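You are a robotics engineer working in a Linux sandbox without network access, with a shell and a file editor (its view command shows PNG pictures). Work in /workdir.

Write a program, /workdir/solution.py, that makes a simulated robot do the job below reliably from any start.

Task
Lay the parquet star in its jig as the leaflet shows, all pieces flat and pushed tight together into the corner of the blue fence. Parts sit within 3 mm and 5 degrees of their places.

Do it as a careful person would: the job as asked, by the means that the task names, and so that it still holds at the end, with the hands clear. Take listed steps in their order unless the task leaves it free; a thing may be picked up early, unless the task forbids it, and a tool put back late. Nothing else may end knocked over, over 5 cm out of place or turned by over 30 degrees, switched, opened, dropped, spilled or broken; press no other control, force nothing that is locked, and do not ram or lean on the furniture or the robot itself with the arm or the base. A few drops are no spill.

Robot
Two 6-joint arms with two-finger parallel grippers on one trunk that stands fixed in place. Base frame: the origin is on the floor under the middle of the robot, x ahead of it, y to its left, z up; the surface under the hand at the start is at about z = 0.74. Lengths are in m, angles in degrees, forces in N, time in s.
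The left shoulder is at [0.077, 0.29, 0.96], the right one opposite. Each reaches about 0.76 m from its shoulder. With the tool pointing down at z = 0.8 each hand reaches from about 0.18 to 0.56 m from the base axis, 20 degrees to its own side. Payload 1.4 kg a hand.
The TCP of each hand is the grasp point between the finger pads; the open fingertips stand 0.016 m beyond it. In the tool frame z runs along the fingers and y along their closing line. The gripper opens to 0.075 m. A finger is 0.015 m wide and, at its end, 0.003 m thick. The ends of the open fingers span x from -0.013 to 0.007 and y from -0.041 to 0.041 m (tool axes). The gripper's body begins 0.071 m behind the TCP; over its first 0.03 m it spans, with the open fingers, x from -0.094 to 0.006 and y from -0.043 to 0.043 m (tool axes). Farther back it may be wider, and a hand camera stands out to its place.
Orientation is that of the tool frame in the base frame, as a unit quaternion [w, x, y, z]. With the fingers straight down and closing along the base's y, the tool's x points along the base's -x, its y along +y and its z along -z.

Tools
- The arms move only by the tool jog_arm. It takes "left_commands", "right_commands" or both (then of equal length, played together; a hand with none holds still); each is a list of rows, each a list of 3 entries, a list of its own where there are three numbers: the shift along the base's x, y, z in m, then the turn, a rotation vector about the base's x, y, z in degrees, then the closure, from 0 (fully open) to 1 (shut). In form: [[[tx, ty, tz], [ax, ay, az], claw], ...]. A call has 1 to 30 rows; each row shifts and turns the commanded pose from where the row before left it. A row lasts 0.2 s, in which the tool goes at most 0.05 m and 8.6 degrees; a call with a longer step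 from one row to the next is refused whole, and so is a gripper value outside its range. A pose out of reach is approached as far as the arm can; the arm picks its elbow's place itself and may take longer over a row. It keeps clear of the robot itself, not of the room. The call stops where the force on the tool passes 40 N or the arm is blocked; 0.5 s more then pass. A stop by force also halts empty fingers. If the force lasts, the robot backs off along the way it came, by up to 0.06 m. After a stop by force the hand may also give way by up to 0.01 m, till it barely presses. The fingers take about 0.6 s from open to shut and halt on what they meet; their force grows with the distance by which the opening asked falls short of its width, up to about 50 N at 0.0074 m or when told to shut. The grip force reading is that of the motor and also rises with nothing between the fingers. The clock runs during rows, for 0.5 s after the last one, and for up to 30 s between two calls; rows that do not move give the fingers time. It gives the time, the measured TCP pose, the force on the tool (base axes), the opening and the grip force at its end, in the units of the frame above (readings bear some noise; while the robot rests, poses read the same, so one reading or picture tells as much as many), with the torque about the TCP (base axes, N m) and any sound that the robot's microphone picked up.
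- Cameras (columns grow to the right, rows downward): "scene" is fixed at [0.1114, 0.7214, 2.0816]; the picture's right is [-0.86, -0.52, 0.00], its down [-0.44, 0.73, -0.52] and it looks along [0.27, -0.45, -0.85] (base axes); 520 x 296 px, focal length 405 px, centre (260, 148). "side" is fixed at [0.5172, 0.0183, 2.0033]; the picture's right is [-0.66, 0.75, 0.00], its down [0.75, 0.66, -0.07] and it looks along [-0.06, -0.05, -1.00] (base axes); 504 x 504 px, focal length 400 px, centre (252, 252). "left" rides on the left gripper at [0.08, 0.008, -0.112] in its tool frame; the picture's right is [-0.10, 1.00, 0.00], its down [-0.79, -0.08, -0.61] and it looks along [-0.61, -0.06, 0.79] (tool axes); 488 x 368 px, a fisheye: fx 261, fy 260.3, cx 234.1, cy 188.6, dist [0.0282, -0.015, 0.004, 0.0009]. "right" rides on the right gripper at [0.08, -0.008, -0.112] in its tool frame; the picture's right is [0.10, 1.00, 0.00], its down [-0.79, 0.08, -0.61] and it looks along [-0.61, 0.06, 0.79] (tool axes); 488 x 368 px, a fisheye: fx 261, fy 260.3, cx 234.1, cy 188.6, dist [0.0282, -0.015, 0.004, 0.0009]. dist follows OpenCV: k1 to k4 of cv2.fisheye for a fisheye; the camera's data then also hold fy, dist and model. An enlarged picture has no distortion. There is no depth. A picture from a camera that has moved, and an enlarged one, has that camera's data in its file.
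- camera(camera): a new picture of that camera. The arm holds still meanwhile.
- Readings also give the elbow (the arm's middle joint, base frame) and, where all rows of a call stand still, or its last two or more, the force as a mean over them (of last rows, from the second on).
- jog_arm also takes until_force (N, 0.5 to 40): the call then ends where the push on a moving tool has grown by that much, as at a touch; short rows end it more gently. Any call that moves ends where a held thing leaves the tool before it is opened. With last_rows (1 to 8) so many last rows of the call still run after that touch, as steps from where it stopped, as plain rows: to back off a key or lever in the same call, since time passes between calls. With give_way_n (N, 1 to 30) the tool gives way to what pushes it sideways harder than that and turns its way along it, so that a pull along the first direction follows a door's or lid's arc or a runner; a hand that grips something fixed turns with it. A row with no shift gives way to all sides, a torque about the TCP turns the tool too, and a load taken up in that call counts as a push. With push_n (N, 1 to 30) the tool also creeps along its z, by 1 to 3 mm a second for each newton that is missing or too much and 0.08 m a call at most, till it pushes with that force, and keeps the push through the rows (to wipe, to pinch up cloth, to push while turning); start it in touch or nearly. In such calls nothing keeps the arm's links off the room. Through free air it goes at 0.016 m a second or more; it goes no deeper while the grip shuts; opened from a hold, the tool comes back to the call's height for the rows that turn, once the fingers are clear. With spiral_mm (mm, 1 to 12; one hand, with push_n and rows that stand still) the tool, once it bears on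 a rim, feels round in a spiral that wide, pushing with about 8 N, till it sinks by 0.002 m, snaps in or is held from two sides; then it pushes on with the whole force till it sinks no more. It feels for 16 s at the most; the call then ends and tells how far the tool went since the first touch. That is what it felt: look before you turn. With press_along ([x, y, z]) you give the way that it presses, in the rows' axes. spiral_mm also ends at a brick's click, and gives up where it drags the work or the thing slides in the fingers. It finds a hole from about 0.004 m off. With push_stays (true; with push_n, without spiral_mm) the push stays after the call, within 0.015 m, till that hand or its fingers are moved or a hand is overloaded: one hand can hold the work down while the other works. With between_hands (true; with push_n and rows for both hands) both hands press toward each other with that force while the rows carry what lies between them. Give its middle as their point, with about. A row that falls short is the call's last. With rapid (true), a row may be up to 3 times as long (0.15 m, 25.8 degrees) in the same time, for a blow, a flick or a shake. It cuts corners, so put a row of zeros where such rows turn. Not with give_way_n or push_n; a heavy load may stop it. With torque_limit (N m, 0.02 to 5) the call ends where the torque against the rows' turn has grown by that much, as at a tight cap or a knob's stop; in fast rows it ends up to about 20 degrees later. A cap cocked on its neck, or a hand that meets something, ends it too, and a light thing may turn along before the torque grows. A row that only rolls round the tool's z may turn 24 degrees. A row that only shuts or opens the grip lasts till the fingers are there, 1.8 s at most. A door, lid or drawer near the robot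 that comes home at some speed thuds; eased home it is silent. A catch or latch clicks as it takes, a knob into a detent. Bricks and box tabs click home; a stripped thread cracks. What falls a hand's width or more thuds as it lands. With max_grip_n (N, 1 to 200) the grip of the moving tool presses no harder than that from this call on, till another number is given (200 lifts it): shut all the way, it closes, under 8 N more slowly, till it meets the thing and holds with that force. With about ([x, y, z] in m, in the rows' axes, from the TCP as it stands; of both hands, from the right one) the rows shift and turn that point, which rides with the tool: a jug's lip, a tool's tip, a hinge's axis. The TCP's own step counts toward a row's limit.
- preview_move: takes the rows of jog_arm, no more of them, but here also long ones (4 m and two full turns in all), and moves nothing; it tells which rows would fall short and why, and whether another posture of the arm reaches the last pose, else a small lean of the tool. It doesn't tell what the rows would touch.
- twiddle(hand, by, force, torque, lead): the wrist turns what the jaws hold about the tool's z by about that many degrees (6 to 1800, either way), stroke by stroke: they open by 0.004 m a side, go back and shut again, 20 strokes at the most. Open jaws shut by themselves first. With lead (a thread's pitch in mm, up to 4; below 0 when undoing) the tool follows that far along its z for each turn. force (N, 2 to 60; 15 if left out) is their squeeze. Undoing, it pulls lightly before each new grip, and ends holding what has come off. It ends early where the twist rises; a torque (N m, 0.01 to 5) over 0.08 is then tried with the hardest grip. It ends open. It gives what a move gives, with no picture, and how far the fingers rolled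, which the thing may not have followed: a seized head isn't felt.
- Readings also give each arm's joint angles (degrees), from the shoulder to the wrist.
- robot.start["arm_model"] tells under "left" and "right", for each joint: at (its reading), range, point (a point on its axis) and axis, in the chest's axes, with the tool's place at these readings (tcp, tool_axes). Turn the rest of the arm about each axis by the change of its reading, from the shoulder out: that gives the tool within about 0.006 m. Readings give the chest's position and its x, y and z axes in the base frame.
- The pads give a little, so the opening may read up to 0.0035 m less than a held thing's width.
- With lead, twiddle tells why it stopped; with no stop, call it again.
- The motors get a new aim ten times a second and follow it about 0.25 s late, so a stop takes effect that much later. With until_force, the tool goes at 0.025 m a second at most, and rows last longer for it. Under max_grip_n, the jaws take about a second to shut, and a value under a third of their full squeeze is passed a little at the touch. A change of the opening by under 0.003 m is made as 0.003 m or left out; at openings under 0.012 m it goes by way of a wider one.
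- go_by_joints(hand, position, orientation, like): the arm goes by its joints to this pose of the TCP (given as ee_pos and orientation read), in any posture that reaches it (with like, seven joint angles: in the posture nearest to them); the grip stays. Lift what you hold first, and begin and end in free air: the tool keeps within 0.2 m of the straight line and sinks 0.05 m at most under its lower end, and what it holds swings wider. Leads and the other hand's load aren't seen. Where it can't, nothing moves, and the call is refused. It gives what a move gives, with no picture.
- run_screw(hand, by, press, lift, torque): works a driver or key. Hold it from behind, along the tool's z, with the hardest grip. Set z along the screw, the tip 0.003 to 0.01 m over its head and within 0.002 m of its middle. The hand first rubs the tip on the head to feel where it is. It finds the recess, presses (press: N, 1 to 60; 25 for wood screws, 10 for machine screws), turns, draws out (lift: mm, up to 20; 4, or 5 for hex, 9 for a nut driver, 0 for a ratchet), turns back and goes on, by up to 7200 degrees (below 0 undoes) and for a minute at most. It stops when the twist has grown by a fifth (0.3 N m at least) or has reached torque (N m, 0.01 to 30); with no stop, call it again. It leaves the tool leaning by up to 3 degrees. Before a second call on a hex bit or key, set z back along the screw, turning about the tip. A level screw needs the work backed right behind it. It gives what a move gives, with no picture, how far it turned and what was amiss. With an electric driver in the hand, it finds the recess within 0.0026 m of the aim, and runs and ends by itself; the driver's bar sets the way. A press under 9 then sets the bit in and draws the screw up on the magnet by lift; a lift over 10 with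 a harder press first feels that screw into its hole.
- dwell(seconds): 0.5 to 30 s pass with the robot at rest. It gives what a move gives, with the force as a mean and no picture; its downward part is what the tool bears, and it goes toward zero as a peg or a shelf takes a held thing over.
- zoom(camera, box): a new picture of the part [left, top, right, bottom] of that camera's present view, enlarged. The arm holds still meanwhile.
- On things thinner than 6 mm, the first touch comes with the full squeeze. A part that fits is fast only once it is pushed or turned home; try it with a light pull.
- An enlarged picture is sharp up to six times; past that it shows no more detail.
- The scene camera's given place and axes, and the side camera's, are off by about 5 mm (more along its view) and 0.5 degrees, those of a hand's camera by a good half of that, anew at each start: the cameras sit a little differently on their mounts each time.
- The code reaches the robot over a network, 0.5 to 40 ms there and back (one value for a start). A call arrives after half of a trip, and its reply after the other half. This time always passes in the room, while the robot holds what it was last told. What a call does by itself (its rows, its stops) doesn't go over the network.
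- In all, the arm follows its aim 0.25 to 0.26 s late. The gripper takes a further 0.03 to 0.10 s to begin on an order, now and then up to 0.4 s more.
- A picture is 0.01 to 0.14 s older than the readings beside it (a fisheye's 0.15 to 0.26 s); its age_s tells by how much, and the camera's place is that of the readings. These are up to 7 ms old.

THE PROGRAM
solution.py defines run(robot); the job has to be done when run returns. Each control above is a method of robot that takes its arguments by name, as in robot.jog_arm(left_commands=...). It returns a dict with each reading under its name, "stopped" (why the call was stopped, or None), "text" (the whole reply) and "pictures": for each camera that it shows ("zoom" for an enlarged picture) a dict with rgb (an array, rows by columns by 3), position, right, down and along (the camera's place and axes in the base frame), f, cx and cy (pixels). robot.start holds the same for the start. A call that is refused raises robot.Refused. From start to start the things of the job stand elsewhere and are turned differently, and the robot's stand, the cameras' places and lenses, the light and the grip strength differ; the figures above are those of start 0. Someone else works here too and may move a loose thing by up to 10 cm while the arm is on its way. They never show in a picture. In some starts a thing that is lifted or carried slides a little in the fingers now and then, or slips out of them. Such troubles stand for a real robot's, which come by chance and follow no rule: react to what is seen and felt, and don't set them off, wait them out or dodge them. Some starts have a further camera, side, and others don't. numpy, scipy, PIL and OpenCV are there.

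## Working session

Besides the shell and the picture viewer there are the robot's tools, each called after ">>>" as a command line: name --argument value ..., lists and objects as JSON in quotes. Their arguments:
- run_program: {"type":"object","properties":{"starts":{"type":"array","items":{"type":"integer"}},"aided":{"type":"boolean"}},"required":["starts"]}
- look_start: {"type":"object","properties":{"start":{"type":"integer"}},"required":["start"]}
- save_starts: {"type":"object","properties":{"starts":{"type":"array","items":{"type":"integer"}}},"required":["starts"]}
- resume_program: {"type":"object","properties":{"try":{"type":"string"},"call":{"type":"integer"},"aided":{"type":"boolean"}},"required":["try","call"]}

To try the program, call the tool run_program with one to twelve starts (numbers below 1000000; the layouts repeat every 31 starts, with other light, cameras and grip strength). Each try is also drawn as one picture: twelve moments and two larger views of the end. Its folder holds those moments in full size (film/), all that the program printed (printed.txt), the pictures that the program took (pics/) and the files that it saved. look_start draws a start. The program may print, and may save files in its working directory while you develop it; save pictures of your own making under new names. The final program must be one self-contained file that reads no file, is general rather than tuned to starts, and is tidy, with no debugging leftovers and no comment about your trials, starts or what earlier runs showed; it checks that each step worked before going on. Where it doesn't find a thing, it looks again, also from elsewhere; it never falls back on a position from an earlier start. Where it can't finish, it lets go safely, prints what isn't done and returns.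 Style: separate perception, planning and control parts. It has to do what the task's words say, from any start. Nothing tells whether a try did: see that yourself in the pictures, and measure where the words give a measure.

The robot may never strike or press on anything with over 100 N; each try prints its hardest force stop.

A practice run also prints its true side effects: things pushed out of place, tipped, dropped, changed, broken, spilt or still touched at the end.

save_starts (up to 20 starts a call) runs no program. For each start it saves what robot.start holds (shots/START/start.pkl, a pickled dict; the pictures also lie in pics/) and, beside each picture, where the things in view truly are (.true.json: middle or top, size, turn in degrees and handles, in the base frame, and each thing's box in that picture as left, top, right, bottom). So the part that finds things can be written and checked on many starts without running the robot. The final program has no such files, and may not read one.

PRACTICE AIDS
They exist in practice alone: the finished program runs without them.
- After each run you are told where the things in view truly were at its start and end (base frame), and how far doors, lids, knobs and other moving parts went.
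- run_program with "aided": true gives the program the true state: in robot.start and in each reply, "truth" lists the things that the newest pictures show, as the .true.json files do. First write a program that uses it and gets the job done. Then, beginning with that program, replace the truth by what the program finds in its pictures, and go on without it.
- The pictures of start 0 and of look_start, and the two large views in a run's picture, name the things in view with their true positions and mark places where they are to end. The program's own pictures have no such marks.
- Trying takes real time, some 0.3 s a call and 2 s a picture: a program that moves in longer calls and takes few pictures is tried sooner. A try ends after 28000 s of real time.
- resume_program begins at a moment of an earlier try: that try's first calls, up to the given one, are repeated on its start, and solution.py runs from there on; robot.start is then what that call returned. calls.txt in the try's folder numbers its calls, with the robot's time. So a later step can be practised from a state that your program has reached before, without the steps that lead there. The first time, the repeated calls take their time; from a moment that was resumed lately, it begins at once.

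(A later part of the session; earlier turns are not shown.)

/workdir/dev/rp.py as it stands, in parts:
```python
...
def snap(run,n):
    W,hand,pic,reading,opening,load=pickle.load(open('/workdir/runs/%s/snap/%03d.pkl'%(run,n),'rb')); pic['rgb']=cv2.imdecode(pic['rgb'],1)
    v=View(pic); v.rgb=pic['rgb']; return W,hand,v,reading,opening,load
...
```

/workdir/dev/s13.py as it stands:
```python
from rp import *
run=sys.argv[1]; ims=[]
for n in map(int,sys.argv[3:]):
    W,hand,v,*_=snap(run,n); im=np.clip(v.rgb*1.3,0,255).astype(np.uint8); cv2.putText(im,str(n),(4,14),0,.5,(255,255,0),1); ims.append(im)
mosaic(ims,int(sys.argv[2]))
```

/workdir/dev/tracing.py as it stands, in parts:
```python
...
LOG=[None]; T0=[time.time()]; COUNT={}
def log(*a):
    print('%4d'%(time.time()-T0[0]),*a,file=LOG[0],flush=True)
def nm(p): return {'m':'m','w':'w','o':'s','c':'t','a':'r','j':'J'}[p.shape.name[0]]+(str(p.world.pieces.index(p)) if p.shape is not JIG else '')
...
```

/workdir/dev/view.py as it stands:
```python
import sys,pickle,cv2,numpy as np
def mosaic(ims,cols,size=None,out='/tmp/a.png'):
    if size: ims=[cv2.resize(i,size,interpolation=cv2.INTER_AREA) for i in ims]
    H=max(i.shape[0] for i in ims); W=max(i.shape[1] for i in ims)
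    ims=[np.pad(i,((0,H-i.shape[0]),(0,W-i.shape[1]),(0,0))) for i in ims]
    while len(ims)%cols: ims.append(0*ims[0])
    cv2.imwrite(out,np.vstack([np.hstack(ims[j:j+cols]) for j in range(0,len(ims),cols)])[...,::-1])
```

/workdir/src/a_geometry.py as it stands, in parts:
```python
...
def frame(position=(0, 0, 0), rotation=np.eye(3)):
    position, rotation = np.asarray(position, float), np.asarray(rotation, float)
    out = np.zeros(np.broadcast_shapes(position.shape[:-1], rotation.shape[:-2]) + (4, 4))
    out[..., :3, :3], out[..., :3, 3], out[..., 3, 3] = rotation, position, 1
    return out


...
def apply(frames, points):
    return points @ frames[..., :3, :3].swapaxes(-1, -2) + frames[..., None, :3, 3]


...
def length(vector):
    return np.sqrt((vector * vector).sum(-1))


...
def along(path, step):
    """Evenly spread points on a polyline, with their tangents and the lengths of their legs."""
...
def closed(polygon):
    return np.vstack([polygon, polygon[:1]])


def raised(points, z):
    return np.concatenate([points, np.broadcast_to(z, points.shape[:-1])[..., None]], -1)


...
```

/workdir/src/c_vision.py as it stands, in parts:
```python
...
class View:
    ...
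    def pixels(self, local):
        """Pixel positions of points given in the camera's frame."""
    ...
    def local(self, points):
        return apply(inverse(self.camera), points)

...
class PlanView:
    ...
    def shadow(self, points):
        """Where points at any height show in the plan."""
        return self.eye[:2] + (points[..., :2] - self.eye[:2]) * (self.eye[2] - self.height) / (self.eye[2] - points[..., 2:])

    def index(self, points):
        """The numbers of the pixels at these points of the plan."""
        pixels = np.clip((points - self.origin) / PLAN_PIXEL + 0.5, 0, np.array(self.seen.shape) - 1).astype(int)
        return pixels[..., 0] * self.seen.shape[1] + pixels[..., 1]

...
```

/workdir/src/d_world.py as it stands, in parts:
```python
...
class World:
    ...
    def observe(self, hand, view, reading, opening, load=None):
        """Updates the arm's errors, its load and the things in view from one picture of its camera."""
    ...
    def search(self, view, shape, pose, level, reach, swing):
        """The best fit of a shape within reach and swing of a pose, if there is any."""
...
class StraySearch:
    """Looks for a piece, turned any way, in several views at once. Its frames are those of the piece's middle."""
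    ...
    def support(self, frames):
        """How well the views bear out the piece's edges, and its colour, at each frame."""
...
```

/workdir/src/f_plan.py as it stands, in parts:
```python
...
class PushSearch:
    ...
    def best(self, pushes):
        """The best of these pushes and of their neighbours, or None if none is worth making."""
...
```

```bash
cd /workdir/runs/037_start104; sed -n 15,45p log.txt | cut -c1-170; cd /workdir/dev; cat rp.py s8.py; python s13.py 037_start104 3 19 20 21 22 23 24 25 26 27
```

```text
  46 ===== A
  50       pic 15 r tip [ 0.14 -1.19  0.66] seen 4 0.75  
  51       stray r12 1 (560,-360,z9 n1.00) 0.98 flat
  51 CARRY right r12 (555,-364,-92) (555,-366,748 h-92 t35 r0) open 46 -> (-26,-130,90) final cost 1.9
  54     lower True [-0.41 -0.02  0.98] F [-2.7 -1.2  1.7]
  54     shut 26.9
  54     picked True 26.9
  62 BUTTER tilted r12 (575,-294,825 h1 t70 r90)
  64     shut 0.0
  71       pic 16 r tip [ 0.71  1.68 -0.68] seen 3 0.65 J0.51 LOST r12 0.55
  76       pic 17 r tip [-0.38 -0.34  0.07] seen 4 0.76  
  78       pic 18 r tip [ 0.87 -0.89 -0.79] seen 4 0.78  
  78    carried False off [   8.33 -198.43] -144.0
  78 SEEK r12 (571,-280,-56)
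  82       pic 19 r tip [-0.83  0.81  1.54] seen 5 0.79 J0.63 
  83       stray r12 1 (565,-279,z25 n0.84) 0.86 
  86       pic 20 r tip [ 0.91 -0.86 -0.16] seen 5 0.78 J0.68 
  87       stray r12 2 (624,-149,z26 n0.56) 0.73 
  90       pic 21 r tip [-0.27 -0.5  -0.75] seen 5 0.79 J0.75 
  92       stray r12 3 (568,-284,z23 n1.00) 0.76 
  96       pic 22 r tip [ 0.06  0.75 -0.16] seen 2 0.63 J0.62 
  98       stray r12 4 (626,-157,z23 n0.57) 0.74 
 102       pic 23 r tip [ 0.06  1.29 -0.06] seen 5 0.79 J0.61 
 105       stray r12 5 (612,-156,z42 n0.55) 0.84 
 105 SEE_TO r12
 110       pic 24 r tip [ 0.48 -1.87  0.29] seen 2 0.77 J0.80 
 112       pic 25 r tip [-0.03  1.31  0.55] seen 3 0.69 J0.74 
 113       stray r12 2 (631,-121,z17 n0.56) 1.05 
 114 RAKE right (596,-252,762 h-43 t18 r0) by [ 4. 14.]  cost 0.3
 116     lower True [-0.99 -0.98  0.38] F [2.1 1.1 0.5]
 117     stroke lag [ 1.59 -1.43  0.35] F [-8.  -2.5  1.9]
# replay helpers for snapshots
import sys; sys.path[:0]=['/workdir/src','/workdir/dev']
from tracing import *
from t12 import draw
from view import mosaic
def snap(run,n):
    W,hand,pic,reading,opening,load=pickle.load(open('/workdir/runs/%s/snap/%03d.pkl'%(run,n),'rb')); pic['rgb']=cv2.imdecode(pic['rgb'],1)
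    v=View(pic); v.rgb=pic['rgb']; return W,hand,v,reading,opening,load
def annotate(W,v,k=1):
    im=cv2.resize(v.rgb,None,fx=k,fy=k,interpolation=cv2.INTER_CUBIC)
    for p in W.things: draw(v,im,p.shape,p.pose,p.level,(0,255,0) if p.seen_at==W.pictures else (255,0,255),k)
    return im
from rp import *
def wire(v,im,shape,at,col,k):
    for z in (0,THICKNESS):
        P=v.pixels(v.local(apply(at,raised(along(closed(shape.outline),.004)[0],z)))); cv2.polylines(im,[np.int32(((P+.5)*k-.5)*16)],True,col,1,cv2.LINE_AA,4)
def tile(v,shape,at,txt,S=180):
    c=v.pixels(v.local(apply(at,np.array([[0,0,.01]]))))[0]; r=int(np.clip(1.35*shape.radius*260/length(v.local(at[None,:3,3]))[0],40,170)); k=S/2/r
    im=cv2.resize(np.clip(v.rgb*1.3,0,255).astype(np.uint8),None,fx=k,fy=k,interpolation=cv2.INTER_CUBIC); wire(v,im,shape,at,(0,255,255),k)
    im=cv2.getRectSubPix(im,(S,S),tuple(c*k)); cv2.putText(im,txt,(2,12),0,.42,(255,255,0),1); return im
if __name__=='__main__':
  ims=[]
  for i,(run,ns,idx,c,W,vs) in enumerate(pickle.load(open(sys.argv[1],'rb'))):
    for v in vs: v.colours=v.colours.astype(np.float32)
    p=W.pieces[idx]; t=time.time(); S=StraySearch(W,vs,p,c,.13); res=[S.best() for _ in range(2)]; at,rate,flat=res[0]
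    print(i,run[-3:],ns,nm(p),p.present,' | '.join('%s %.2f %s'%(fd(a@frame((0,0,THICKNESS/2))),r,'FLAT' if f else '') for a,r,f in res),'%.1fs'%((time.time()-t)/2),flush=True)
    ims+=[tile(v,p.shape,at,'%d %.2f %s'%(i,rate,'FLAT' if flat else 'n%.2f'%at[2,2])) for v in (vs[0],vs[-1])]
  while len(ims)%8: ims.append(ims[0]*0)
  cv2.imwrite(sys.argv[2],np.vstack([np.hstack(ims[i:i+8]) for i in range(0,len(ims),8)])[...,::-1])
```

View /tmp/a.png

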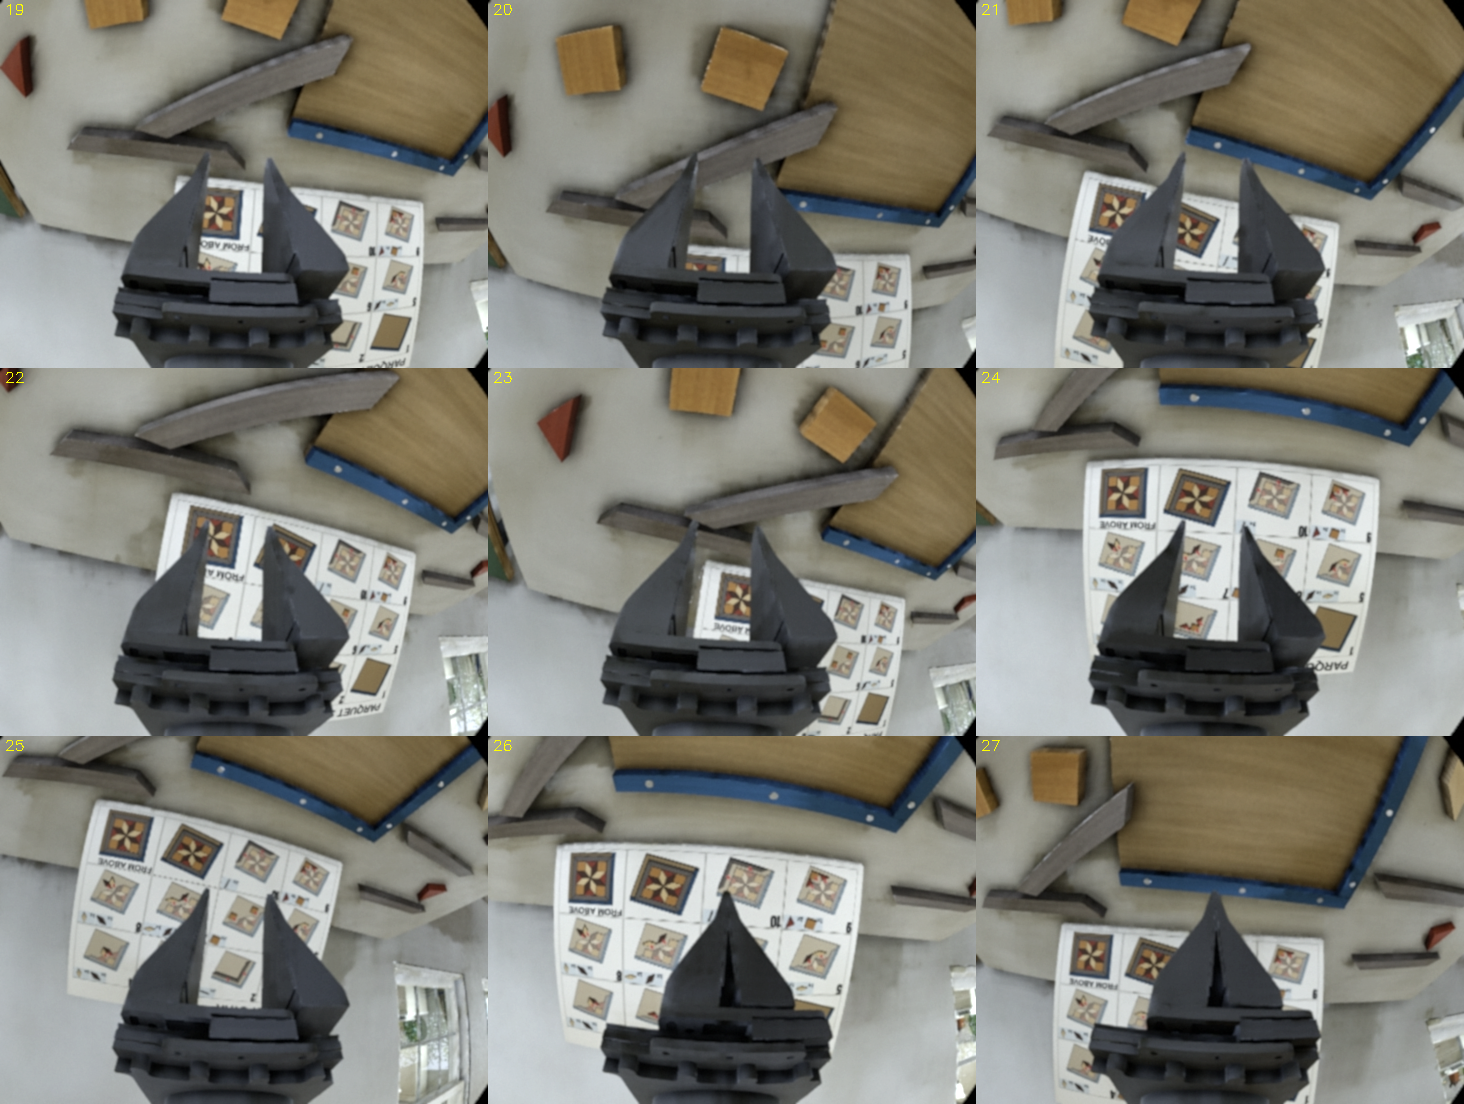

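```bash
cd /workdir; cat src/c_vision.py; sed -n 315,403p src/d_world.py
```

```text
from b_robot import *

# ======================================================================================
# Perception: pictures, finding shapes in them, fitting their edges
# ======================================================================================

FAINT_EDGE = 0.08
PLAN_PIXEL = 2 * MM
SHADE = 0.35


def hidden(points, eye, planes):
    """Which points lie behind one of the convex solids given by planes (solid, plane, 4)."""
    if not len(planes):
        return np.zeros(len(points), bool)
    at_point = planes[..., :3] @ points.T + planes[..., 3:] + 0.3 * MM
    change = (planes[..., :3] @ eye + planes[..., 3] + 0.3 * MM)[..., None] - at_point
    crossing = -at_point / np.where(change == 0, 1e-12, change)
    enters = np.where(change < 0, crossing, 0).max(1)
    leaves = np.where(change < 0, 1, crossing).min(1)
    return (np.maximum(enters, 0) < np.minimum(leaves, 1)).any(0)


def likeness(colours, colour, shade=0.0):
    """How much colours look like a wood or paint, from 0 to 1. Light and sheen change brightness
    and saturation more than hue."""
    saturation = length(colour[1:])
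    red, yellow = direction(bearing(colour[1:]))
    spreads = np.array([[0.4], [0.11 + 0.2 * saturation], [0.13 + 0.05 * saturation]])
    measure = np.float32([(1, 0, 0), (0, red, yellow), (0, -yellow, red)] / spreads)
    off = colours - colour
    off[..., 0] -= np.clip(off[..., 0], -shade, 0)
    return 1 / (1 + ((off @ measure.T) ** 2).sum(-1) ** 2 / 4)


class View:
    """A picture with its lens. `camera` is where it was taken from, as far as that is known."""

    def __init__(self, picture):
        left, _, right = np.linalg.svd(np.stack([picture["right"], picture["down"], picture["along"]], 1))
        self.reported = self.camera = frame(picture["position"], left @ right)
        self.focal = np.array([picture["f"], picture.get("fy", picture["f"])])
        self.centre = np.array([picture["cx"], picture["cy"]]) - 0.5
        self.fisheye = picture["dist"] if picture.get("model") == "fisheye" else None
        self.size = np.array(picture["rgb"].shape[1::-1])
        red, green, blue = cv2.split(np.log(picture["rgb"].astype(np.float32) + 12))
        colours = np.dstack([(red + green + blue) / 3, 2.5 * (red - green), red + green - 2 * blue])
        self.colours = cv2.GaussianBlur(colours, (0, 0), 0.7)
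        self.blockers = np.zeros((0, 6, 4))

    def pixels(self, local):
        """Pixel positions of points given in the camera's frame."""
        if self.fisheye is None:
            return local[..., :2] / np.maximum(local[..., 2:], 1e-4) * self.focal + self.centre
        off_axis = length(local[..., :2]) + 1e-12
        angle = np.arctan2(off_axis, local[..., 2])
        radius = angle * np.polyval([*self.fisheye[::-1], 1], np.minimum(angle, 1.5) ** 2)
        return local[..., :2] * (radius / off_axis)[..., None] * self.focal + self.centre

    def local(self, points):
        return apply(inverse(self.camera), points)

    def sample(self, pixels):
        grid = pixels.astype(np.float32).reshape(len(pixels), -1, 2)
        values = cv2.remap(self.colours, grid, None, cv2.INTER_LINEAR, borderMode=cv2.BORDER_REPLICATE)
        return values.reshape(pixels.shape[:-1] + (3,))

    def shows(self, local, solids=()):
        """Which points of the camera's frame are in the picture and not behind a solid."""
        pixels = self.pixels(local)
        seen = ((pixels > 4) & (pixels < self.size - 5)).all(-1) & (local[:, 2] > 0.45 * length(local))
        seen[seen] = ~hidden(local[seen], np.zeros(3), np.concatenate([self.blockers, *solids]))
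        return seen

    def nearest_edges(self, pixels, across, reach):
        """For each pixel the offset of the likeliest edge along `across`, and that edge's strength."""
        offsets = np.arange(-reach - 1.5, reach + 1.6, 0.5)
        sideways = across[:, None, None, ::-1] * (1, -1) * np.array([-1.5, 0, 1.5])[:, None]
        profile = self.sample(pixels[:, None, None] + offsets[:, None, None] * across[:, None, None] + sideways).mean(2)
        step, offsets = length(profile[:, 4:] - profile[:, :-4]), offsets[3:-3]
        before, here, after = step[:, :-2], step[:, 1:-1], step[:, 2:]
        merit = ((here >= before) & (here > after)) * np.sqrt(here) * np.exp(-(offsets / reach) ** 2)
        best = np.arange(len(step)), merit.argmax(1)
        shift = (before - after)[best] / np.minimum((before - 2 * here + after)[best], -1e-6) / 4
        return offsets[best[1]] + np.clip(shift, -0.5, 0.5), here[best] * (merit[best] > 0)


class PlanView:
    """A rectangle of a view as seen from above at one height, in which flat tops are searched."""

    def __init__(self, view, low, high, height):
        self.origin, self.height, self.eye = np.asarray(low, float), height, view.camera[:3, 3]
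        axes = [np.arange(a, b, PLAN_PIXEL) for a, b in zip(low, high)]
        self.grid = np.stack(np.meshgrid(*axes, indexing="ij"), -1)
        local = view.local(raised(self.grid, height))
        coarse = local[1::3, 1::3]
        seen = view.shows(coarse.reshape(-1, 3)).reshape(coarse.shape[:2])
        self.seen = cv2.resize(seen.astype(np.float32), local.shape[1::-1]) > 0.8
        self.colours = cv2.GaussianBlur(view.sample(view.pixels(local)), (0, 0), 0.6)
        down, right = np.gradient(self.colours, axis=(0, 1))
        xx, xy, yy = (down * down).sum(2), (down * right).sum(2), (right * right).sum(2)
        grain = np.dstack([xx - yy, 2 * xy]) * (self.seen / (xx + yy + FAINT_EDGE**2))[..., None]
        self.grain = cv2.GaussianBlur(grain, (0, 0), 0.8).reshape(-1, 2)

    def best_poses(self, shape, allowed, yaws, handicap=None):
        """Poses apart from each other, with the origin on an allowed pixel, at which a shape's top
        fits; the best comes first. handicap(poses) is taken off their scores."""
        width = self.seen.shape[1]
        colour = np.where(self.seen, likeness(self.colours, shape.colour), 0.45).ravel()
        places = np.flatnonzero(allowed)[:, None]
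        scores = []
        for yaw in yaws:
            rim, core = (np.rint(rotated(points, yaw) / PLAN_PIXEL).astype(int) @ (width, 1)
                         for points in (shape.rim, shape.core))
            wanted = direction(2 * (shape.rim_bearings + yaw)) * shape.rim_weights[:, None] / shape.rim_weights.sum()
            wanted = wanted.astype(np.float32).ravel()
            edges = self.grain.take(places + rim, 0, mode="clip").reshape(len(places), -1) @ wanted
            scores.append(edges + 0.6 * colour.take(places + core, mode="clip").mean(1))
        scores = np.array(scores)
        poses = np.c_[self.grid.reshape(-1, 2)[places[:, 0]], np.asarray(yaws)[scores.argmax(0)]]
        scores = scores.max(0) - (handicap(poses) if handicap else 0)
        while scores.max() > 0.55:
            pose = poses[scores.argmax()]
            yield pose
            same = outside(poses[:, :2], placed(shape.outline, pose)) < 0
            scores[same & (abs(wrap(poses[:, 2] - pose[2], np.pi)) < 20 * DEG) | (length(poses[:, :2] - pose[:2]) < 8 * MM)] = 0

    def shadow(self, points):
        """Where points at any height show in the plan."""
        return self.eye[:2] + (points[..., :2] - self.eye[:2]) * (self.eye[2] - self.height) / (self.eye[2] - points[..., 2:])

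    def index(self, points):
        """The numbers of the pixels at these points of the plan."""
        pixels = np.clip((points - self.origin) / PLAN_PIXEL + 0.5, 0, np.array(self.seen.shape) - 1).astype(int)
        return pixels[..., 0] * self.seen.shape[1] + pixels[..., 1]

    def silhouette(self, outline, low, high):
        """Which pixels a prism covers."""
        corners = (self.shadow(np.vstack([raised(outline, low), raised(outline, high)])) - self.origin) / PLAN_PIXEL
        return cv2.fillConvexPoly(np.zeros(self.seen.shape, np.uint8), cv2.convexHull(np.int32(corners[:, ::-1] + 0.5)), 1) > 0

    def likely_places(self, shape, free, most=1500):
        """The free pixels whose surroundings look most like the middle of such a piece."""
        colour = likeness(self.colours, shape.colour) * (self.seen & free)
        inner = cv2.GaussianBlur(colour, (0, 0), 3)
        merit = (inner > 0.45) * (inner - 0.6 * cv2.blur(colour, (27, 27)))
        merit[::2, ::2] = merit[1::2, 1::2] = 0
        return merit > max(0.1, np.partition(merit.ravel(), -most)[-most])


@dataclass
class Edges:
    """Points on the edges of several bodies, each in the frame of the body that owns it."""
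    points: np.ndarray
    tangents: np.ndarray
    weights: np.ndarray
    owners: np.ndarray

    @classmethod
    def visible(cls, view, shapes, frames, solids=()):
        """The edges that a view shows of shapes at these frames of the camera."""
        solids = [*solids, *(shape.planes @ inverse(at) for shape, at in zip(shapes, frames))]
        parts = [(s.edge_points, s.edge_tangents, s.edge_weights, np.full(len(s.edge_points), i))
                 for i, s in enumerate(shapes)]
        edges = cls(*map(np.concatenate, zip(*parts)))
        return edges.select(view.shows(edges.moved(frames)[0], solids))

    def select(self, which):
        return Edges(self.points[which], self.tangents[which], self.weights[which], self.owners[which])

    def moved(self, frames):
        frames = np.asarray(frames)[self.owners]
        rotation = frames[:, :3, :3]
        return (np.einsum("nij,nj->ni", rotation, self.points) + frames[:, :3, 3],
                np.einsum("nij,nj->ni", rotation, self.tangents))

    def drawn(self, view, frames):
        """The points in the camera's frame, their pixels, and the edges' normals in the picture."""
        local, tangents = self.moved(frames)
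        pixels = view.pixels(local)
        run = view.pixels(local + 1e-4 * tangents) - pixels
        return local, pixels, run[:, ::-1] * (1, -1) / (length(run)[:, None] + 1e-12)

    def support(self, view, frames):
        """For each point, how clearly the picture has an edge right there, from 0 to 1."""
        local, pixels, across = self.drawn(view, frames)
        offset, strength = view.nearest_edges(pixels, across, 2)
        slack = 0.9 + 0.4 * MM * view.focal[0] / length(local)
        return strength**2 / (strength**2 + FAINT_EDGE**2) / (1 + (offset / slack) ** 4)

    def rate(self, view, frames):
        """The mean support of one body's edges at each of many frames."""
        count = len(self.points)
        copies = self.select(np.tile(np.arange(count), len(frames)))
        copies.owners = np.repeat(np.arange(len(frames)), count)
        return copies.support(view, frames).reshape(len(frames), count) @ self.weights / self.weights.sum()


def fit_edges(view, edges, model, mean, covariance, reaches, start=None, guide=None):
    """Updates a Gaussian estimate of parameters so that modelled edges meet those of the picture.

    model(parameters) gives the bodies' frames in the camera's frame, also for a stack of
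    parameter vectors. Each round looks for edges within its reach in pixels. With `guide`, the edges are drawn to these frames instead.
    """
    state = (mean if start is None else start).copy()
    prior = np.linalg.inv(covariance)
    for reach in reaches:
        frames = model(state)
        local, pixels, across = edges.drawn(view, frames)
        if guide is None:
            offset, strength = view.nearest_edges(pixels, across, reach)
        else:
            offset, strength = ((edges.drawn(view, guide)[1] - pixels) * across).sum(1), 1.0
        slope = np.stack([((view.pixels(local + 1e-6 * e) - pixels) * across).sum(1) for e in np.eye(3)], 1) / 1e-6
        moves = (model(state + 1e-6 * np.eye(len(state))) - frames) @ inverse(frames) / 1e-6
        twists = moves[:, :, [0, 1, 2, 2, 0, 1], [3, 3, 3, 1, 2, 0]].transpose(1, 2, 0)
        jacobian = np.einsum("ni,nik->nk", np.c_[slope, np.cross(local, slope)], twists[edges.owners])
        noise = np.hypot(0.4, 0.2 * MM * view.focal[0] / length(local)) * max(1, reach / 4)
        trust = edges.weights * strength**2 / (strength**2 + FAINT_EDGE**2) / noise**2
        step = np.zeros(len(state))
        for width in (6, 3, 2, 1.5, 1.5):
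            weights = trust / (1 + ((offset - jacobian @ step) / (width * noise)) ** 2) ** 2
            information = prior + jacobian.T @ (jacobian * weights[:, None])
            step = np.linalg.solve(information, jacobian.T @ (weights * offset) + prior @ (mean - state))
        state += step
    return state, np.linalg.inv(information)


def refine_pose(view, shape, pose, level, solids):
    """Fits a lying shape to the picture's edges near pose."""
    def model(state):
        return (inverse(view.camera) @ lying(state, level))[..., None, :, :]

    edges = Edges.visible(view, [shape], model(pose), solids)
    if len(edges.points) < 12:
        return pose
    return fit_edges(view, edges, model, pose, np.diag([5 * MM, 5 * MM, 6 * DEG]) ** 2, (4, 3))[0]


def slide_strip(view, pose, level, solids, reach):
    """Shifts a strip along its length to where its ends show best; gives how well they do."""
    edges = Edges.visible(view, [STRIP], [inverse(view.camera) @ lying(pose, level)], solids)
    ends = edges.select(abs(edges.tangents[:, 1]) > 0.5)
    if len(ends.points) < 4:
        return pose, 0.0
    poses = compose(pose, np.outer(np.arange(-reach, reach, 1.5 * MM), (1, 0, 0)))
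    rates = ends.rate(view, inverse(view.camera) @ lying(poses, level))
    return poses[rates.argmax()], rates.max()


def fit_piece(view, shape, pose, level, solids):
    """Like refine_pose, but a strip may also lie farther along or the other way round."""
    pose = refine_pose(view, shape, pose, level, solids)
    if shape is not STRIP:
        return pose
    pose, _ = max((slide_strip(view, pose + flip * HALF_TURN, level, solids, 45 * MM) for flip in (0, 1)), key=lambda fit: fit[1])
    return refine_pose(view, shape, pose, level, solids)


def appraise(view, shape, local, solids):
    """The share of a shape's top that is in view, and how well the picture bears it out there."""
    core = apply(local, raised(shape.core, shape.height))
    seen = view.shows(core, solids)
    edges = Edges.visible(view, [shape], [local], solids)
    if seen.sum() < 3 or len(edges.points) < 10:
        return 0.0, 0.0
    support = edges.support(view, [local])
    outline = np.average(support, weights=edges.weights)
    return seen.mean(), outline * np.sqrt(likeness(view.sample(view.pixels(core[seen])), shape.colour).mean())
            fits.append((quality + 0.03 * (attempt == 0), self.state, self.covariance, view.camera, verdicts))
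            if quality > SURE_SCORE and not vague:
                break
        self.surprised = max(fits, key=lambda fit: fit[0]) is not fits[0]
        quality, self.state, self.covariance, view.camera, verdicts = max(fits, key=lambda fit: fit[0])
        if quality > FAIR_SCORE:
            return verdicts
        self.state, self.covariance, view.camera = mean, covariance, self.camera(hand, joints, mean[self.arms[hand]])
        return {thing: self.appraise(view, thing) for thing in things}

    def balance_colours(self, hand, view):
        """Shifts a view's colours so that the bare table is zero."""
        grid = np.stack(np.meshgrid(np.arange(0.27, 0.72, 0.008), np.arange(-0.6, 0.6, 0.008)), -1).reshape(-1, 2)
        for thing in self.things:
            grid = grid[outside(grid, placed(BOARD_OUTLINE, thing.pose) if thing is self.jig else thing.outline) > 0.02]
        local = view.local(raised(grid, TABLE))
        local = local[view.shows(local) & (length(local) < 0.55)]
        if len(local) > 250 or hand not in self.white:
            colours = view.sample(view.pixels(local))
            greyest = colours[colours[:, 1:].sum(1) <= np.percentile(colours[:, 1:].sum(1), 60)]
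            white = np.median(greyest, 0)
            self.white[hand] = 0.5 * (white + self.white.get(hand, white))
        view.colours = view.colours - self.white[hand]

    def search(self, view, shape, pose, level, reach, swing):
        """The best fit of a shape within reach and swing of a pose, if there is any."""
        margin = reach + shape.radius + 8 * MM
        plan = PlanView(view, pose[:2] - margin, pose[:2] + margin, level + shape.height)
        step = min(4 * DEG, 4 * MM / shape.radius)
        yaws = pose[2] + step * np.arange(-round(swing / step), round(swing / step) + 1)
        allowed = length(plan.grid - pose[:2]) < reach
        if reach > 40 * MM:
            allowed[::2] = allowed[:, ::2] = False
        return next(plan.best_poses(shape, allowed, yaws, lambda poses: 0.2 * (length(poses[:, :2] - pose[:2]) / reach) ** 2), None)

    def discover_jig(self, hand, view):
        pose = self.search(view, JIG, np.array([0.61, 0.1, 0]), TABLE, 0.22, 8 * DEG)
        if pose is None or appraise(view, JIG, inverse(view.camera) @ lying(refine_pose(view, JIG, pose, TABLE, []), TABLE), [])[1] < 0.3:
            return False
        self.put_by(hand, self.add(JIG), pose, 2 * UNSURE)
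        return True

    def apparent_shift(self, hand, thing):
        """How a thing seems to shift for a hand's camera with each of that arm's errors."""
        index = self.arms[hand]
        cameras = self.camera(hand, self.last_joints[hand], self.state[index] + 1e-6 * np.eye(len(index) + 1, len(index)))
        seen = flat_pose(cameras[-1] @ inverse(cameras) @ thing.frame)
        return wrap(seen[:-1] - seen[-1]).T / 1e-6

    def doubt(self, hand, thing):
        """The spread of a thing's pose as a hand's camera will see it."""
        index, slope = np.r_[self.arms[hand], thing.index], np.c_[self.apparent_shift(hand, thing), np.eye(3)]
        return np.sqrt(np.diag(slope @ self.covariance[np.ix_(index, index)] @ slope.T))

    def put_by(self, hand, thing, pose, spread):
        """Notes where a hand has seen or left a thing; the pose shares that arm's errors."""
        self.put(thing, pose, spread)
        slope = -self.apparent_shift(hand, thing)
        shared = slope @ self.covariance[self.arms[hand]]
        own = np.diag(spread**2) + shared[:, self.arms[hand]] @ slope.T
        self.covariance[thing.index], self.covariance[:, thing.index] = shared, shared.T
        self.covariance[np.ix_(thing.index, thing.index)] = own

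    def nearby(self, view):
        """The things that are near enough to a view's camera, and in its picture, to be measured."""
        cores = {thing: view.local(apply(thing.frame, raised(thing.shape.core, thing.shape.height))) for thing in self.things}
        return [thing for thing, core in cores.items() if length(core).min() < 0.48 and view.shows(core).mean() > 0.25]

    def match(self, hand, view, things):
        """For each of these things, the pose near the expected one at which it shows."""
        matches = {}
        for thing in things:
            spread = self.doubt(hand, thing)
            pose = self.search(view, thing.shape, thing.pose, thing.level, min(4 * MM + 3 * spread[:2].max(), 0.08),
                               min(2 * DEG + 2.5 * spread[2], 30 * DEG))
            if pose is not None:
                matches[thing] = pose
        return matches

    def align(self, hand, view, joints, matches, reaches):
        """The Kalman update, from the edges of the matched things."""
        if not matches:
            return
        arm, things = self.arms[hand], list(matches)
        index = np.concatenate([arm] + [thing.index for thing in things])
        levels, shapes = [thing.level for thing in things], [thing.shape for thing in things]

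        def model(state):
            poses = state[..., len(arm):].reshape(state.shape[:-1] + (-1, 3))
```

```bash
cd /workdir/dev; cat > s14.py <<'E'
# collects strip episodes (views between handlings), few per run
from rp import *
import re
LOG[0]=open('/dev/null','w'); out=[]
for run in sys.argv[2:]:
    pics=[]; cur=None; eps=[]
    for l in open('/workdir/runs/%s/log.txt'%run):
        if re.search(r'BUTTER|RAKE|RESCUE|CARRY|PUSH|DRAG|SEARCH|sought|SEE_TO',l):
            if cur and len(pics)>=1: eps.append((cur,pics[-5:]))
            if 'SEE_TO' not in l: cur=None
            if 'sought' not in l: pics=[]
        m=re.search(r'pic (\d+)',l)
        if m: pics.append(int(m[1]))
        m=re.search(r'SEEK r(\d+) \((-?\d+),(-?\d+)',l)
        if m: cur=(int(m[1]),np.array([int(m[2]),int(m[3])])*MM)
    done=[]
    for (idx,c),ns in eps:
        if sum(i==idx and length(c-d)<.04 for i,d in done)>=3: continue
        done.append((idx,c)); vs=[]
        for n in ns:
            W,hand,v,reading,opening,load=snap(run,n); W.observe(hand,v,reading,opening,load); v.colours=v.colours.astype(np.float16); vs.append(v)
        out.append((run,ns,idx,c,W,vs)); print(len(out)-1,run,ns,nm(W.pieces[idx]),W.pieces[idx].present,c*1e3,flush=True)
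pickle.dump(out,open(sys.argv[1],'wb'))
E
ls ../runs/03[4-7]*/snap -d; time python s14.py /tmp/ep3.pkl 037_start102 037_start104 037_start106 037_start109 036_start102 036_start104 036_start106 036_start109
```

```text
../runs/034_start102/snap
../runs/034_start103/snap
../runs/034_start104/snap
../runs/034_start105/snap
../runs/034_start106/snap
../runs/034_start107/snap
../runs/034_start109/snap
../runs/034_start110/snap
../runs/034_start111/snap
../runs/034_start112/snap
../runs/034_start114/snap
../runs/034_start118/snap
../runs/035_start118/snap
../runs/036_start102/snap
../runs/036_start104/snap
../runs/036_start106/snap
../runs/036_start109/snap
../runs/037_start102/snap
../runs/037_start104/snap
../runs/037_start106/snap
../runs/037_start109/snap
0 037_start102 [32, 33, 34, 35, 36] r11 False [ 530. -367.]
1 037_start102 [37, 38] r11 False [ 530. -367.]
2 037_start102 [39] r11 False [ 422. -141.]
3 037_start102 [40, 41] r11 False [ 422. -141.]
4 037_start102 [42] r11 True [ 451. -123.]
5 037_start102 [48, 49, 50, 51, 52] r3 False [421.  -7.]
6 037_start102 [53, 54] r3 False [421.  -7.]
7 037_start102 [55] r3 False [373. -95.]
8 037_start102 [56, 57] r3 False [373. -95.]
9 037_start102 [58, 59, 60, 61] r3 False [415.  74.]
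10 037_start102 [62, 63] r3 False [415.  74.]
11 037_start102 [64, 65, 66, 67] r3 False [429.  75.]
12 037_start102 [115, 116, 117] r3 False [442. 105.]
13 037_start102 [118, 119, 120] r3 True [442. 105.]
14 037_start102 [354, 355, 356, 357] r3 False [429. 115.]
15 037_start104 [19, 20, 21, 22, 23] r12 False [ 571. -280.]
16 037_start104 [24, 25] r12 False [ 571. -280.]
17 037_start104 [26, 27, 28, 29, 30] r12 False [ 634. -110.]
18 037_start104 [31, 32] r12 False [ 634. -110.]
19 037_start104 [33, 34, 35, 36, 37] r12 False [642. -91.]
20 037_start104 [82, 83, 84, 85, 86] r12 False [ 643. -140.]
21 037_start104 [449, 450, 451, 452, 453] r13 False [ 628. -384.]
22 037_start104 [454, 455] r13 False [ 628. -384.]
23 037_start104 [456, 457, 458, 459, 460] r13 False [ 658. -316.]
24 037_start104 [482, 483, 484, 485, 486] r2 False [626. 307.]
25 037_start104 [487, 488] r2 False [626. 307.]
26 037_start104 [489, 490, 491, 492, 493] r2 False [663. 301.]
27 037_start104 [544, 545, 546, 547, 548] r2 False [598. 131.]
28 037_start104 [549, 550] r2 False [598. 131.]
29 037_start104 [551, 552, 553, 554, 555] r2 False [603. 176.]
30 037_start104 [556, 557] r2 False [603. 176.]
31 037_start104 [558, 559, 560, 561, 562] r2 False [608. 100.]
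32 037_start104 [593, 594, 595, 596, 597] r2 False [604. 174.]
33 037_start104 [642, 643, 644] r2 False [621.  98.]
34 037_start104 [645, 646] r2 False [621.  98.]
35 037_start104 [657, 658, 659, 660, 661] r2 True [484.  25.]
36 037_start104 [662, 663] r2 True [484.  25.]
37 037_start104 [664, 665, 666] r2 True [494.  75.]
38 037_start104 [900, 901, 902, 903, 904] r13 False [ 658. -316.]
39 037_start104 [941, 942, 943, 944, 945] r13 False [ 658. -316.]
40 037_start106 [202, 203, 204, 205, 206] r3 False [ 381. -131.]
41 037_start106 [207, 208] r3 False [ 381. -131.]
42 037_start106 [209, 210, 211] r3 False [ 382. -161.]
43 037_start106 [219, 220, 221] r3 False [ 381. -187.]
44 037_start106 [222, 223] r3 False [ 381. -187.]
45 036_start102 [32, 33, 34, 35, 36] r12 False [ 508. -435.]
46 036_start102 [37] r12 True [ 493. -447.]
47 036_start102 [43, 44, 45, 46, 47] r3 False [421.  -7.]
48 036_start102 [48, 49] r3 False [420.  -7.]
49 036_start102 [50, 51] r3 False [423. -76.]
50 036_start102 [52] r3 True [438. -82.]
51 036_start104 [16, 17, 18, 19, 20] r12 False [ 556. -295.]
52 036_start104 [21, 22] r12 False [ 572. -311.]
53 036_start104 [23, 24] r12 True [ 565. -382.]
54 036_start104 [192, 193, 194, 195, 196] r2 False [411. -56.]
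55 036_start104 [198, 199, 200, 201, 202] r2 False [318. -44.]
56 036_start104 [235, 236, 237, 238, 239] r2 False [318. -44.]
57 036_start104 [271, 272, 273, 274, 275] r2 False [318. -44.]
real	1m48.175s
user	1m45.383s
sys	0m2.375s
```

```bash
cd /workdir/dev; cat > s15.py <<'E'
from s8 import *
def tile2(v,shape,at,txt,S=240):
    c=v.pixels(v.local(apply(at,np.array([[0,0,.01]]))))[0]; r=int(np.clip(1.25*shape.radius*260/length(v.local(at[None,:3,3]))[0],40,190)); k=S/2/r
    im=cv2.resize(np.clip(v.rgb*1.3,0,255).astype(np.uint8),None,fx=k,fy=k,interpolation=cv2.INTER_CUBIC)
    for z in (0,THICKNESS):
        P=v.pixels(v.local(apply(at,raised(along(closed(shape.outline),.008)[0],z))))
        for p in P: cv2.circle(im,tuple(np.int32(((p+.5)*k-.5)*16)),12,(0,255,255),-1,cv2.LINE_AA,4)
    im=cv2.getRectSubPix(im,(S,S),tuple(c*k)); cv2.putText(im,txt,(2,12),0,.42,(255,255,0),1); return im
def load(f,which=None):
    E=pickle.load(open(f,'rb'))
    for i,e in enumerate(E):
        if which and i not in which: continue
        for v in e[5]: v.colours=v.colours.astype(np.float32)
        yield i,e
if __name__=='__main__':
  ims=[]
  for i,(run,ns,idx,c,W,vs) in load(sys.argv[1],list(map(int,sys.argv[2:]))):
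    p=W.pieces[idx]; t=time.time(); S=StraySearch(W,vs,p,c,.14); res=[S.best() for _ in range(2)]; s=res[0]
    print(i,run[2:3],run[-3:],len(ns),nm(p),' | '.join('%s %.2f %s'%(fd(s.frame@frame(MIDDLE)),s.rate,'FLAT' if s.flat else '') for s in res),'%.1fs'%((time.time()-t)/2),flush=True)
    ims+=[tile2(v,p.shape,s.frame,'%d %.2f %s'%(i,s.rate,'FLAT' if s.flat else 'n%.2f'%s.frame[2,2])) for v in (vs[0],vs[-1])]
  while len(ims)%6: ims.append(ims[0]*0)
  cv2.imwrite('/tmp/a.png',np.vstack([np.hstack(ims[i:i+6]) for i in range(0,len(ims),6)])[...,::-1])
E
python s15.py /tmp/ep3.pkl 0 2 5 7 9 12 15 21 24 27 33 40 42 45 47
```

```text
0 7 102 5 r11 (549,-389,z16 n0.12) 1.24  | (550,-383,z16 n0.10) 1.25  2.8s
2 7 102 1 r11 (421,-142,z27 n-0.03) 1.65  | (421,-143,z27 n-0.05) 1.66  0.8s
5 7 102 5 r3 (459,-34,z32 n0.02) 1.42  | (460,-33,z32 n-0.01) 1.43  2.8s
7 7 102 1 r3 (374,-96,z27 n0.11) 1.55  | (374,-97,z27 n-0.11) 1.54  0.8s
9 7 102 4 r3 (420,78,z17 n-0.09) 1.21  | (424,77,z16 n0.13) 1.22  2.2s
12 7 102 3 r3 (426,105,z14 n0.01) 1.20  | (428,107,z14 n0.00) 1.20  1.7s
15 7 104 5 r12 (568,-278,z21 n0.89) 0.79  | (621,-159,z31 n-0.56) 0.77  2.8s
21 7 104 5 r13 (602,-343,z9 n1.00) 0.76 FLAT | (602,-343,z9 n1.00) 0.76 FLAT 3.0s
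24 7 104 5 r2 (631,316,z16 n0.05) 1.10  | (631,314,z15 n0.05) 1.10  2.8s
27 7 104 5 r2 (595,135,z17 n0.19) 1.00  | (597,135,z16 n0.19) 1.00  2.9s
33 7 104 3 r2 (613,133,z17 n0.09) 1.23  | (613,133,z17 n0.08) 1.23  1.8s
40 7 106 5 r3 (396,-128,z16 n-0.15) 1.25  | (396,-128,z16 n0.18) 1.25  2.8s
42 7 106 3 r3 (383,-130,z18 n0.27) 1.23  | (386,-123,z17 n0.28) 1.24  1.7s
45 6 102 5 r12 (541,-456,z19 n0.48) 1.32  | (542,-451,z17 n0.48) 1.33  2.8s
47 6 102 5 r3 (453,-37,z33 n-0.05) 1.40  | (453,-37,z33 n0.05) 1.41  2.7s
```

View /tmp/a.png

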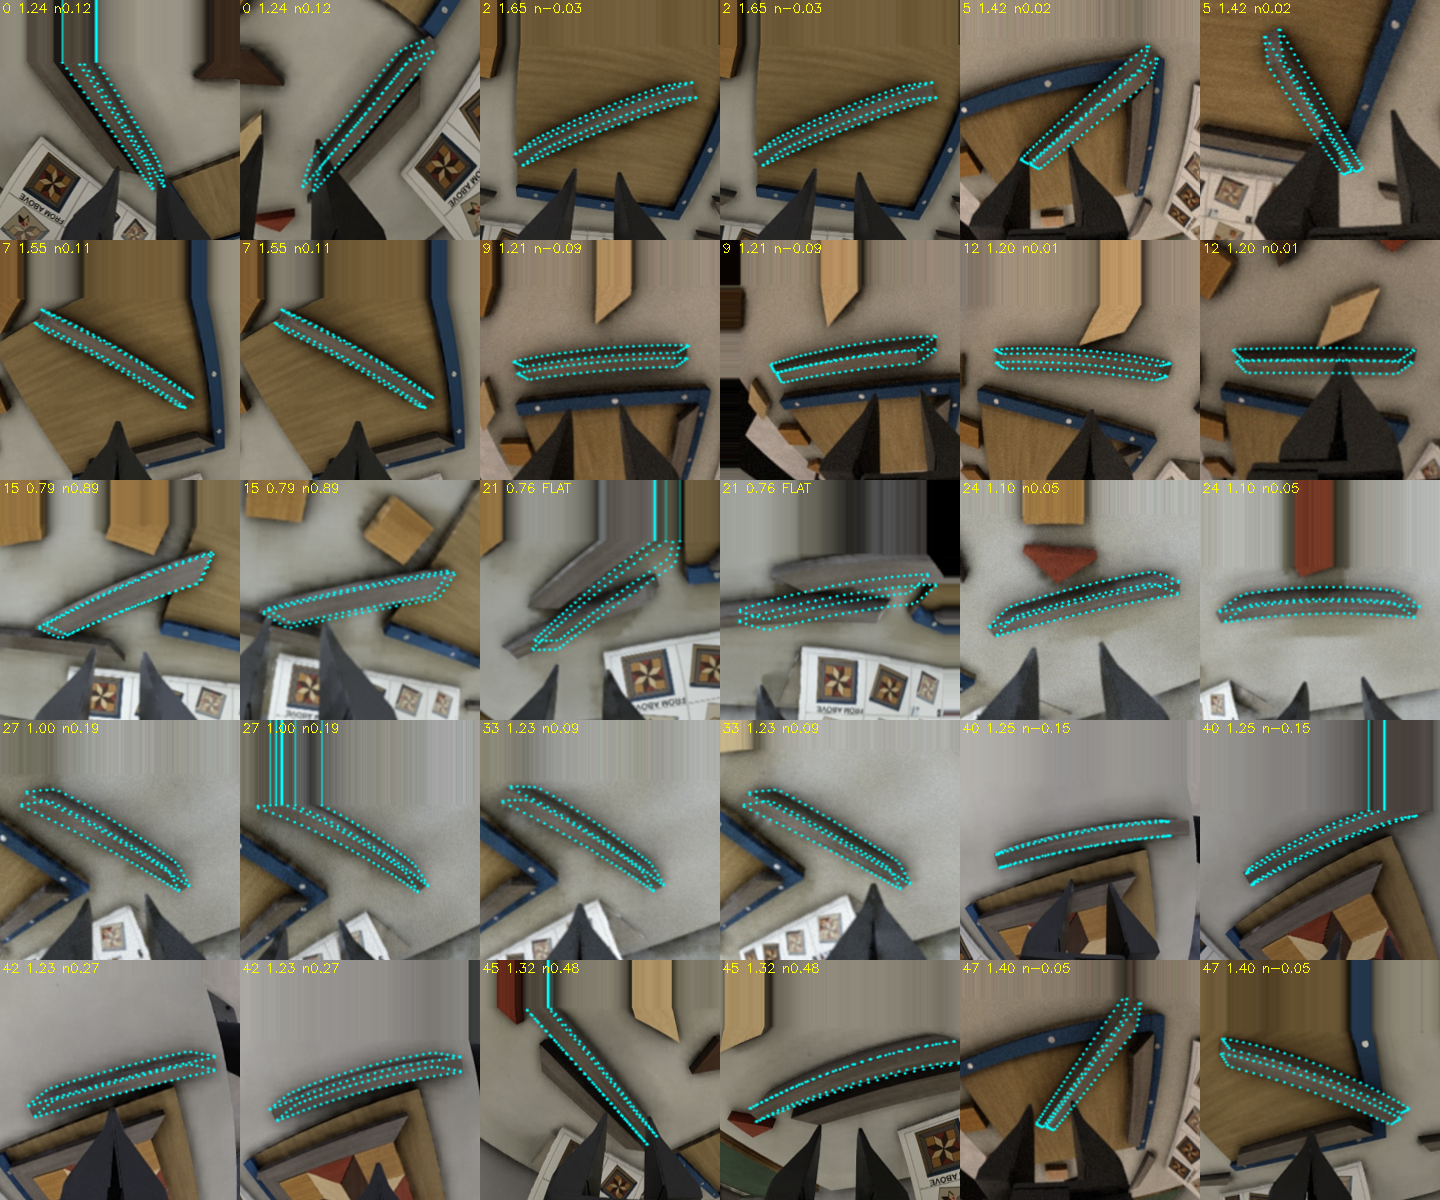

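```bash
cd /workdir/dev; cat > s16.py <<'E'
from s15 import *
np.set_printoptions(precision=2)
ims=[]
for i,(run,ns,idx,c,W,vs) in load(sys.argv[1],list(map(int,sys.argv[2:]))):
    p=W.pieces[idx]; S=StraySearch(W,vs,p,c,.14); s=S.best(); F=(s.frame@frame(MIDDLE))[None]
    sk=apply(F,S.skin)[0]; cols=[np.median(pl.colours.reshape(-1,3)[pl.index(pl.shadow(sk))],0) for pl in S.plans]
    print(i,fd(F[0]),'%.2f'%s.rate,S.support(F).ravel(),'colour',np.mean(cols,0),[round(float(c[0]),2) for c in cols])
    pl=S.plans[0]; e=S.evidence[0]; g=length(pl.grain).reshape(e.shape)
    ims.append(np.hstack([np.clip((pl.colours[...,0]+1.3)/1.8,0,1),e,g])[:250,:840])
h=max(i.shape[1] for i in ims)
cv2.imwrite('/tmp/a.png',np.vstack([np.pad(i,((0,0),(0,h-i.shape[1]))) for i in ims])*255)
E
python s16.py /tmp/ep3.pkl 15 17 21 27 9 51
```

```text
9 (420,78,z17 n-0.09) 1.21 [0.44 0.77] colour [-0.66  0.14  0.15] [-0.64, -0.55, -0.83, -0.63]
15 (568,-278,z21 n0.89) 0.79 [0.43 0.45] colour [-0.41  0.09  0.04] [-0.36, -0.46, -0.41, -0.38, -0.43]
17 (632,-91,z20 n0.58) 1.03 [0.6  0.49] colour [-0.22  0.05  0.17] [-0.19, -0.28, -0.16, -0.24, -0.24]
21 (602,-343,z9 n1.00) 0.76 [0.24 0.54] colour [-0.56  0.08  0.12] [-0.55, -0.53, -0.62, -0.61, -0.49]
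27 (595,135,z17 n0.19) 1.00 [0.41 0.59] colour [-0.61  0.11  0.08] [-0.61, -0.7, -0.64, -0.6, -0.5]
51 (564,-283,z17 n1.00) 0.81 [0.55 0.41] colour [-0.45  0.09  0.03] [-0.35, -0.56, -0.51, -0.39, -0.42][ WARN:0@17.059] global loadsave.cpp:1063 imwrite_ Unsupported depth image for selected encoder is fallbacked to CV_8U.
```

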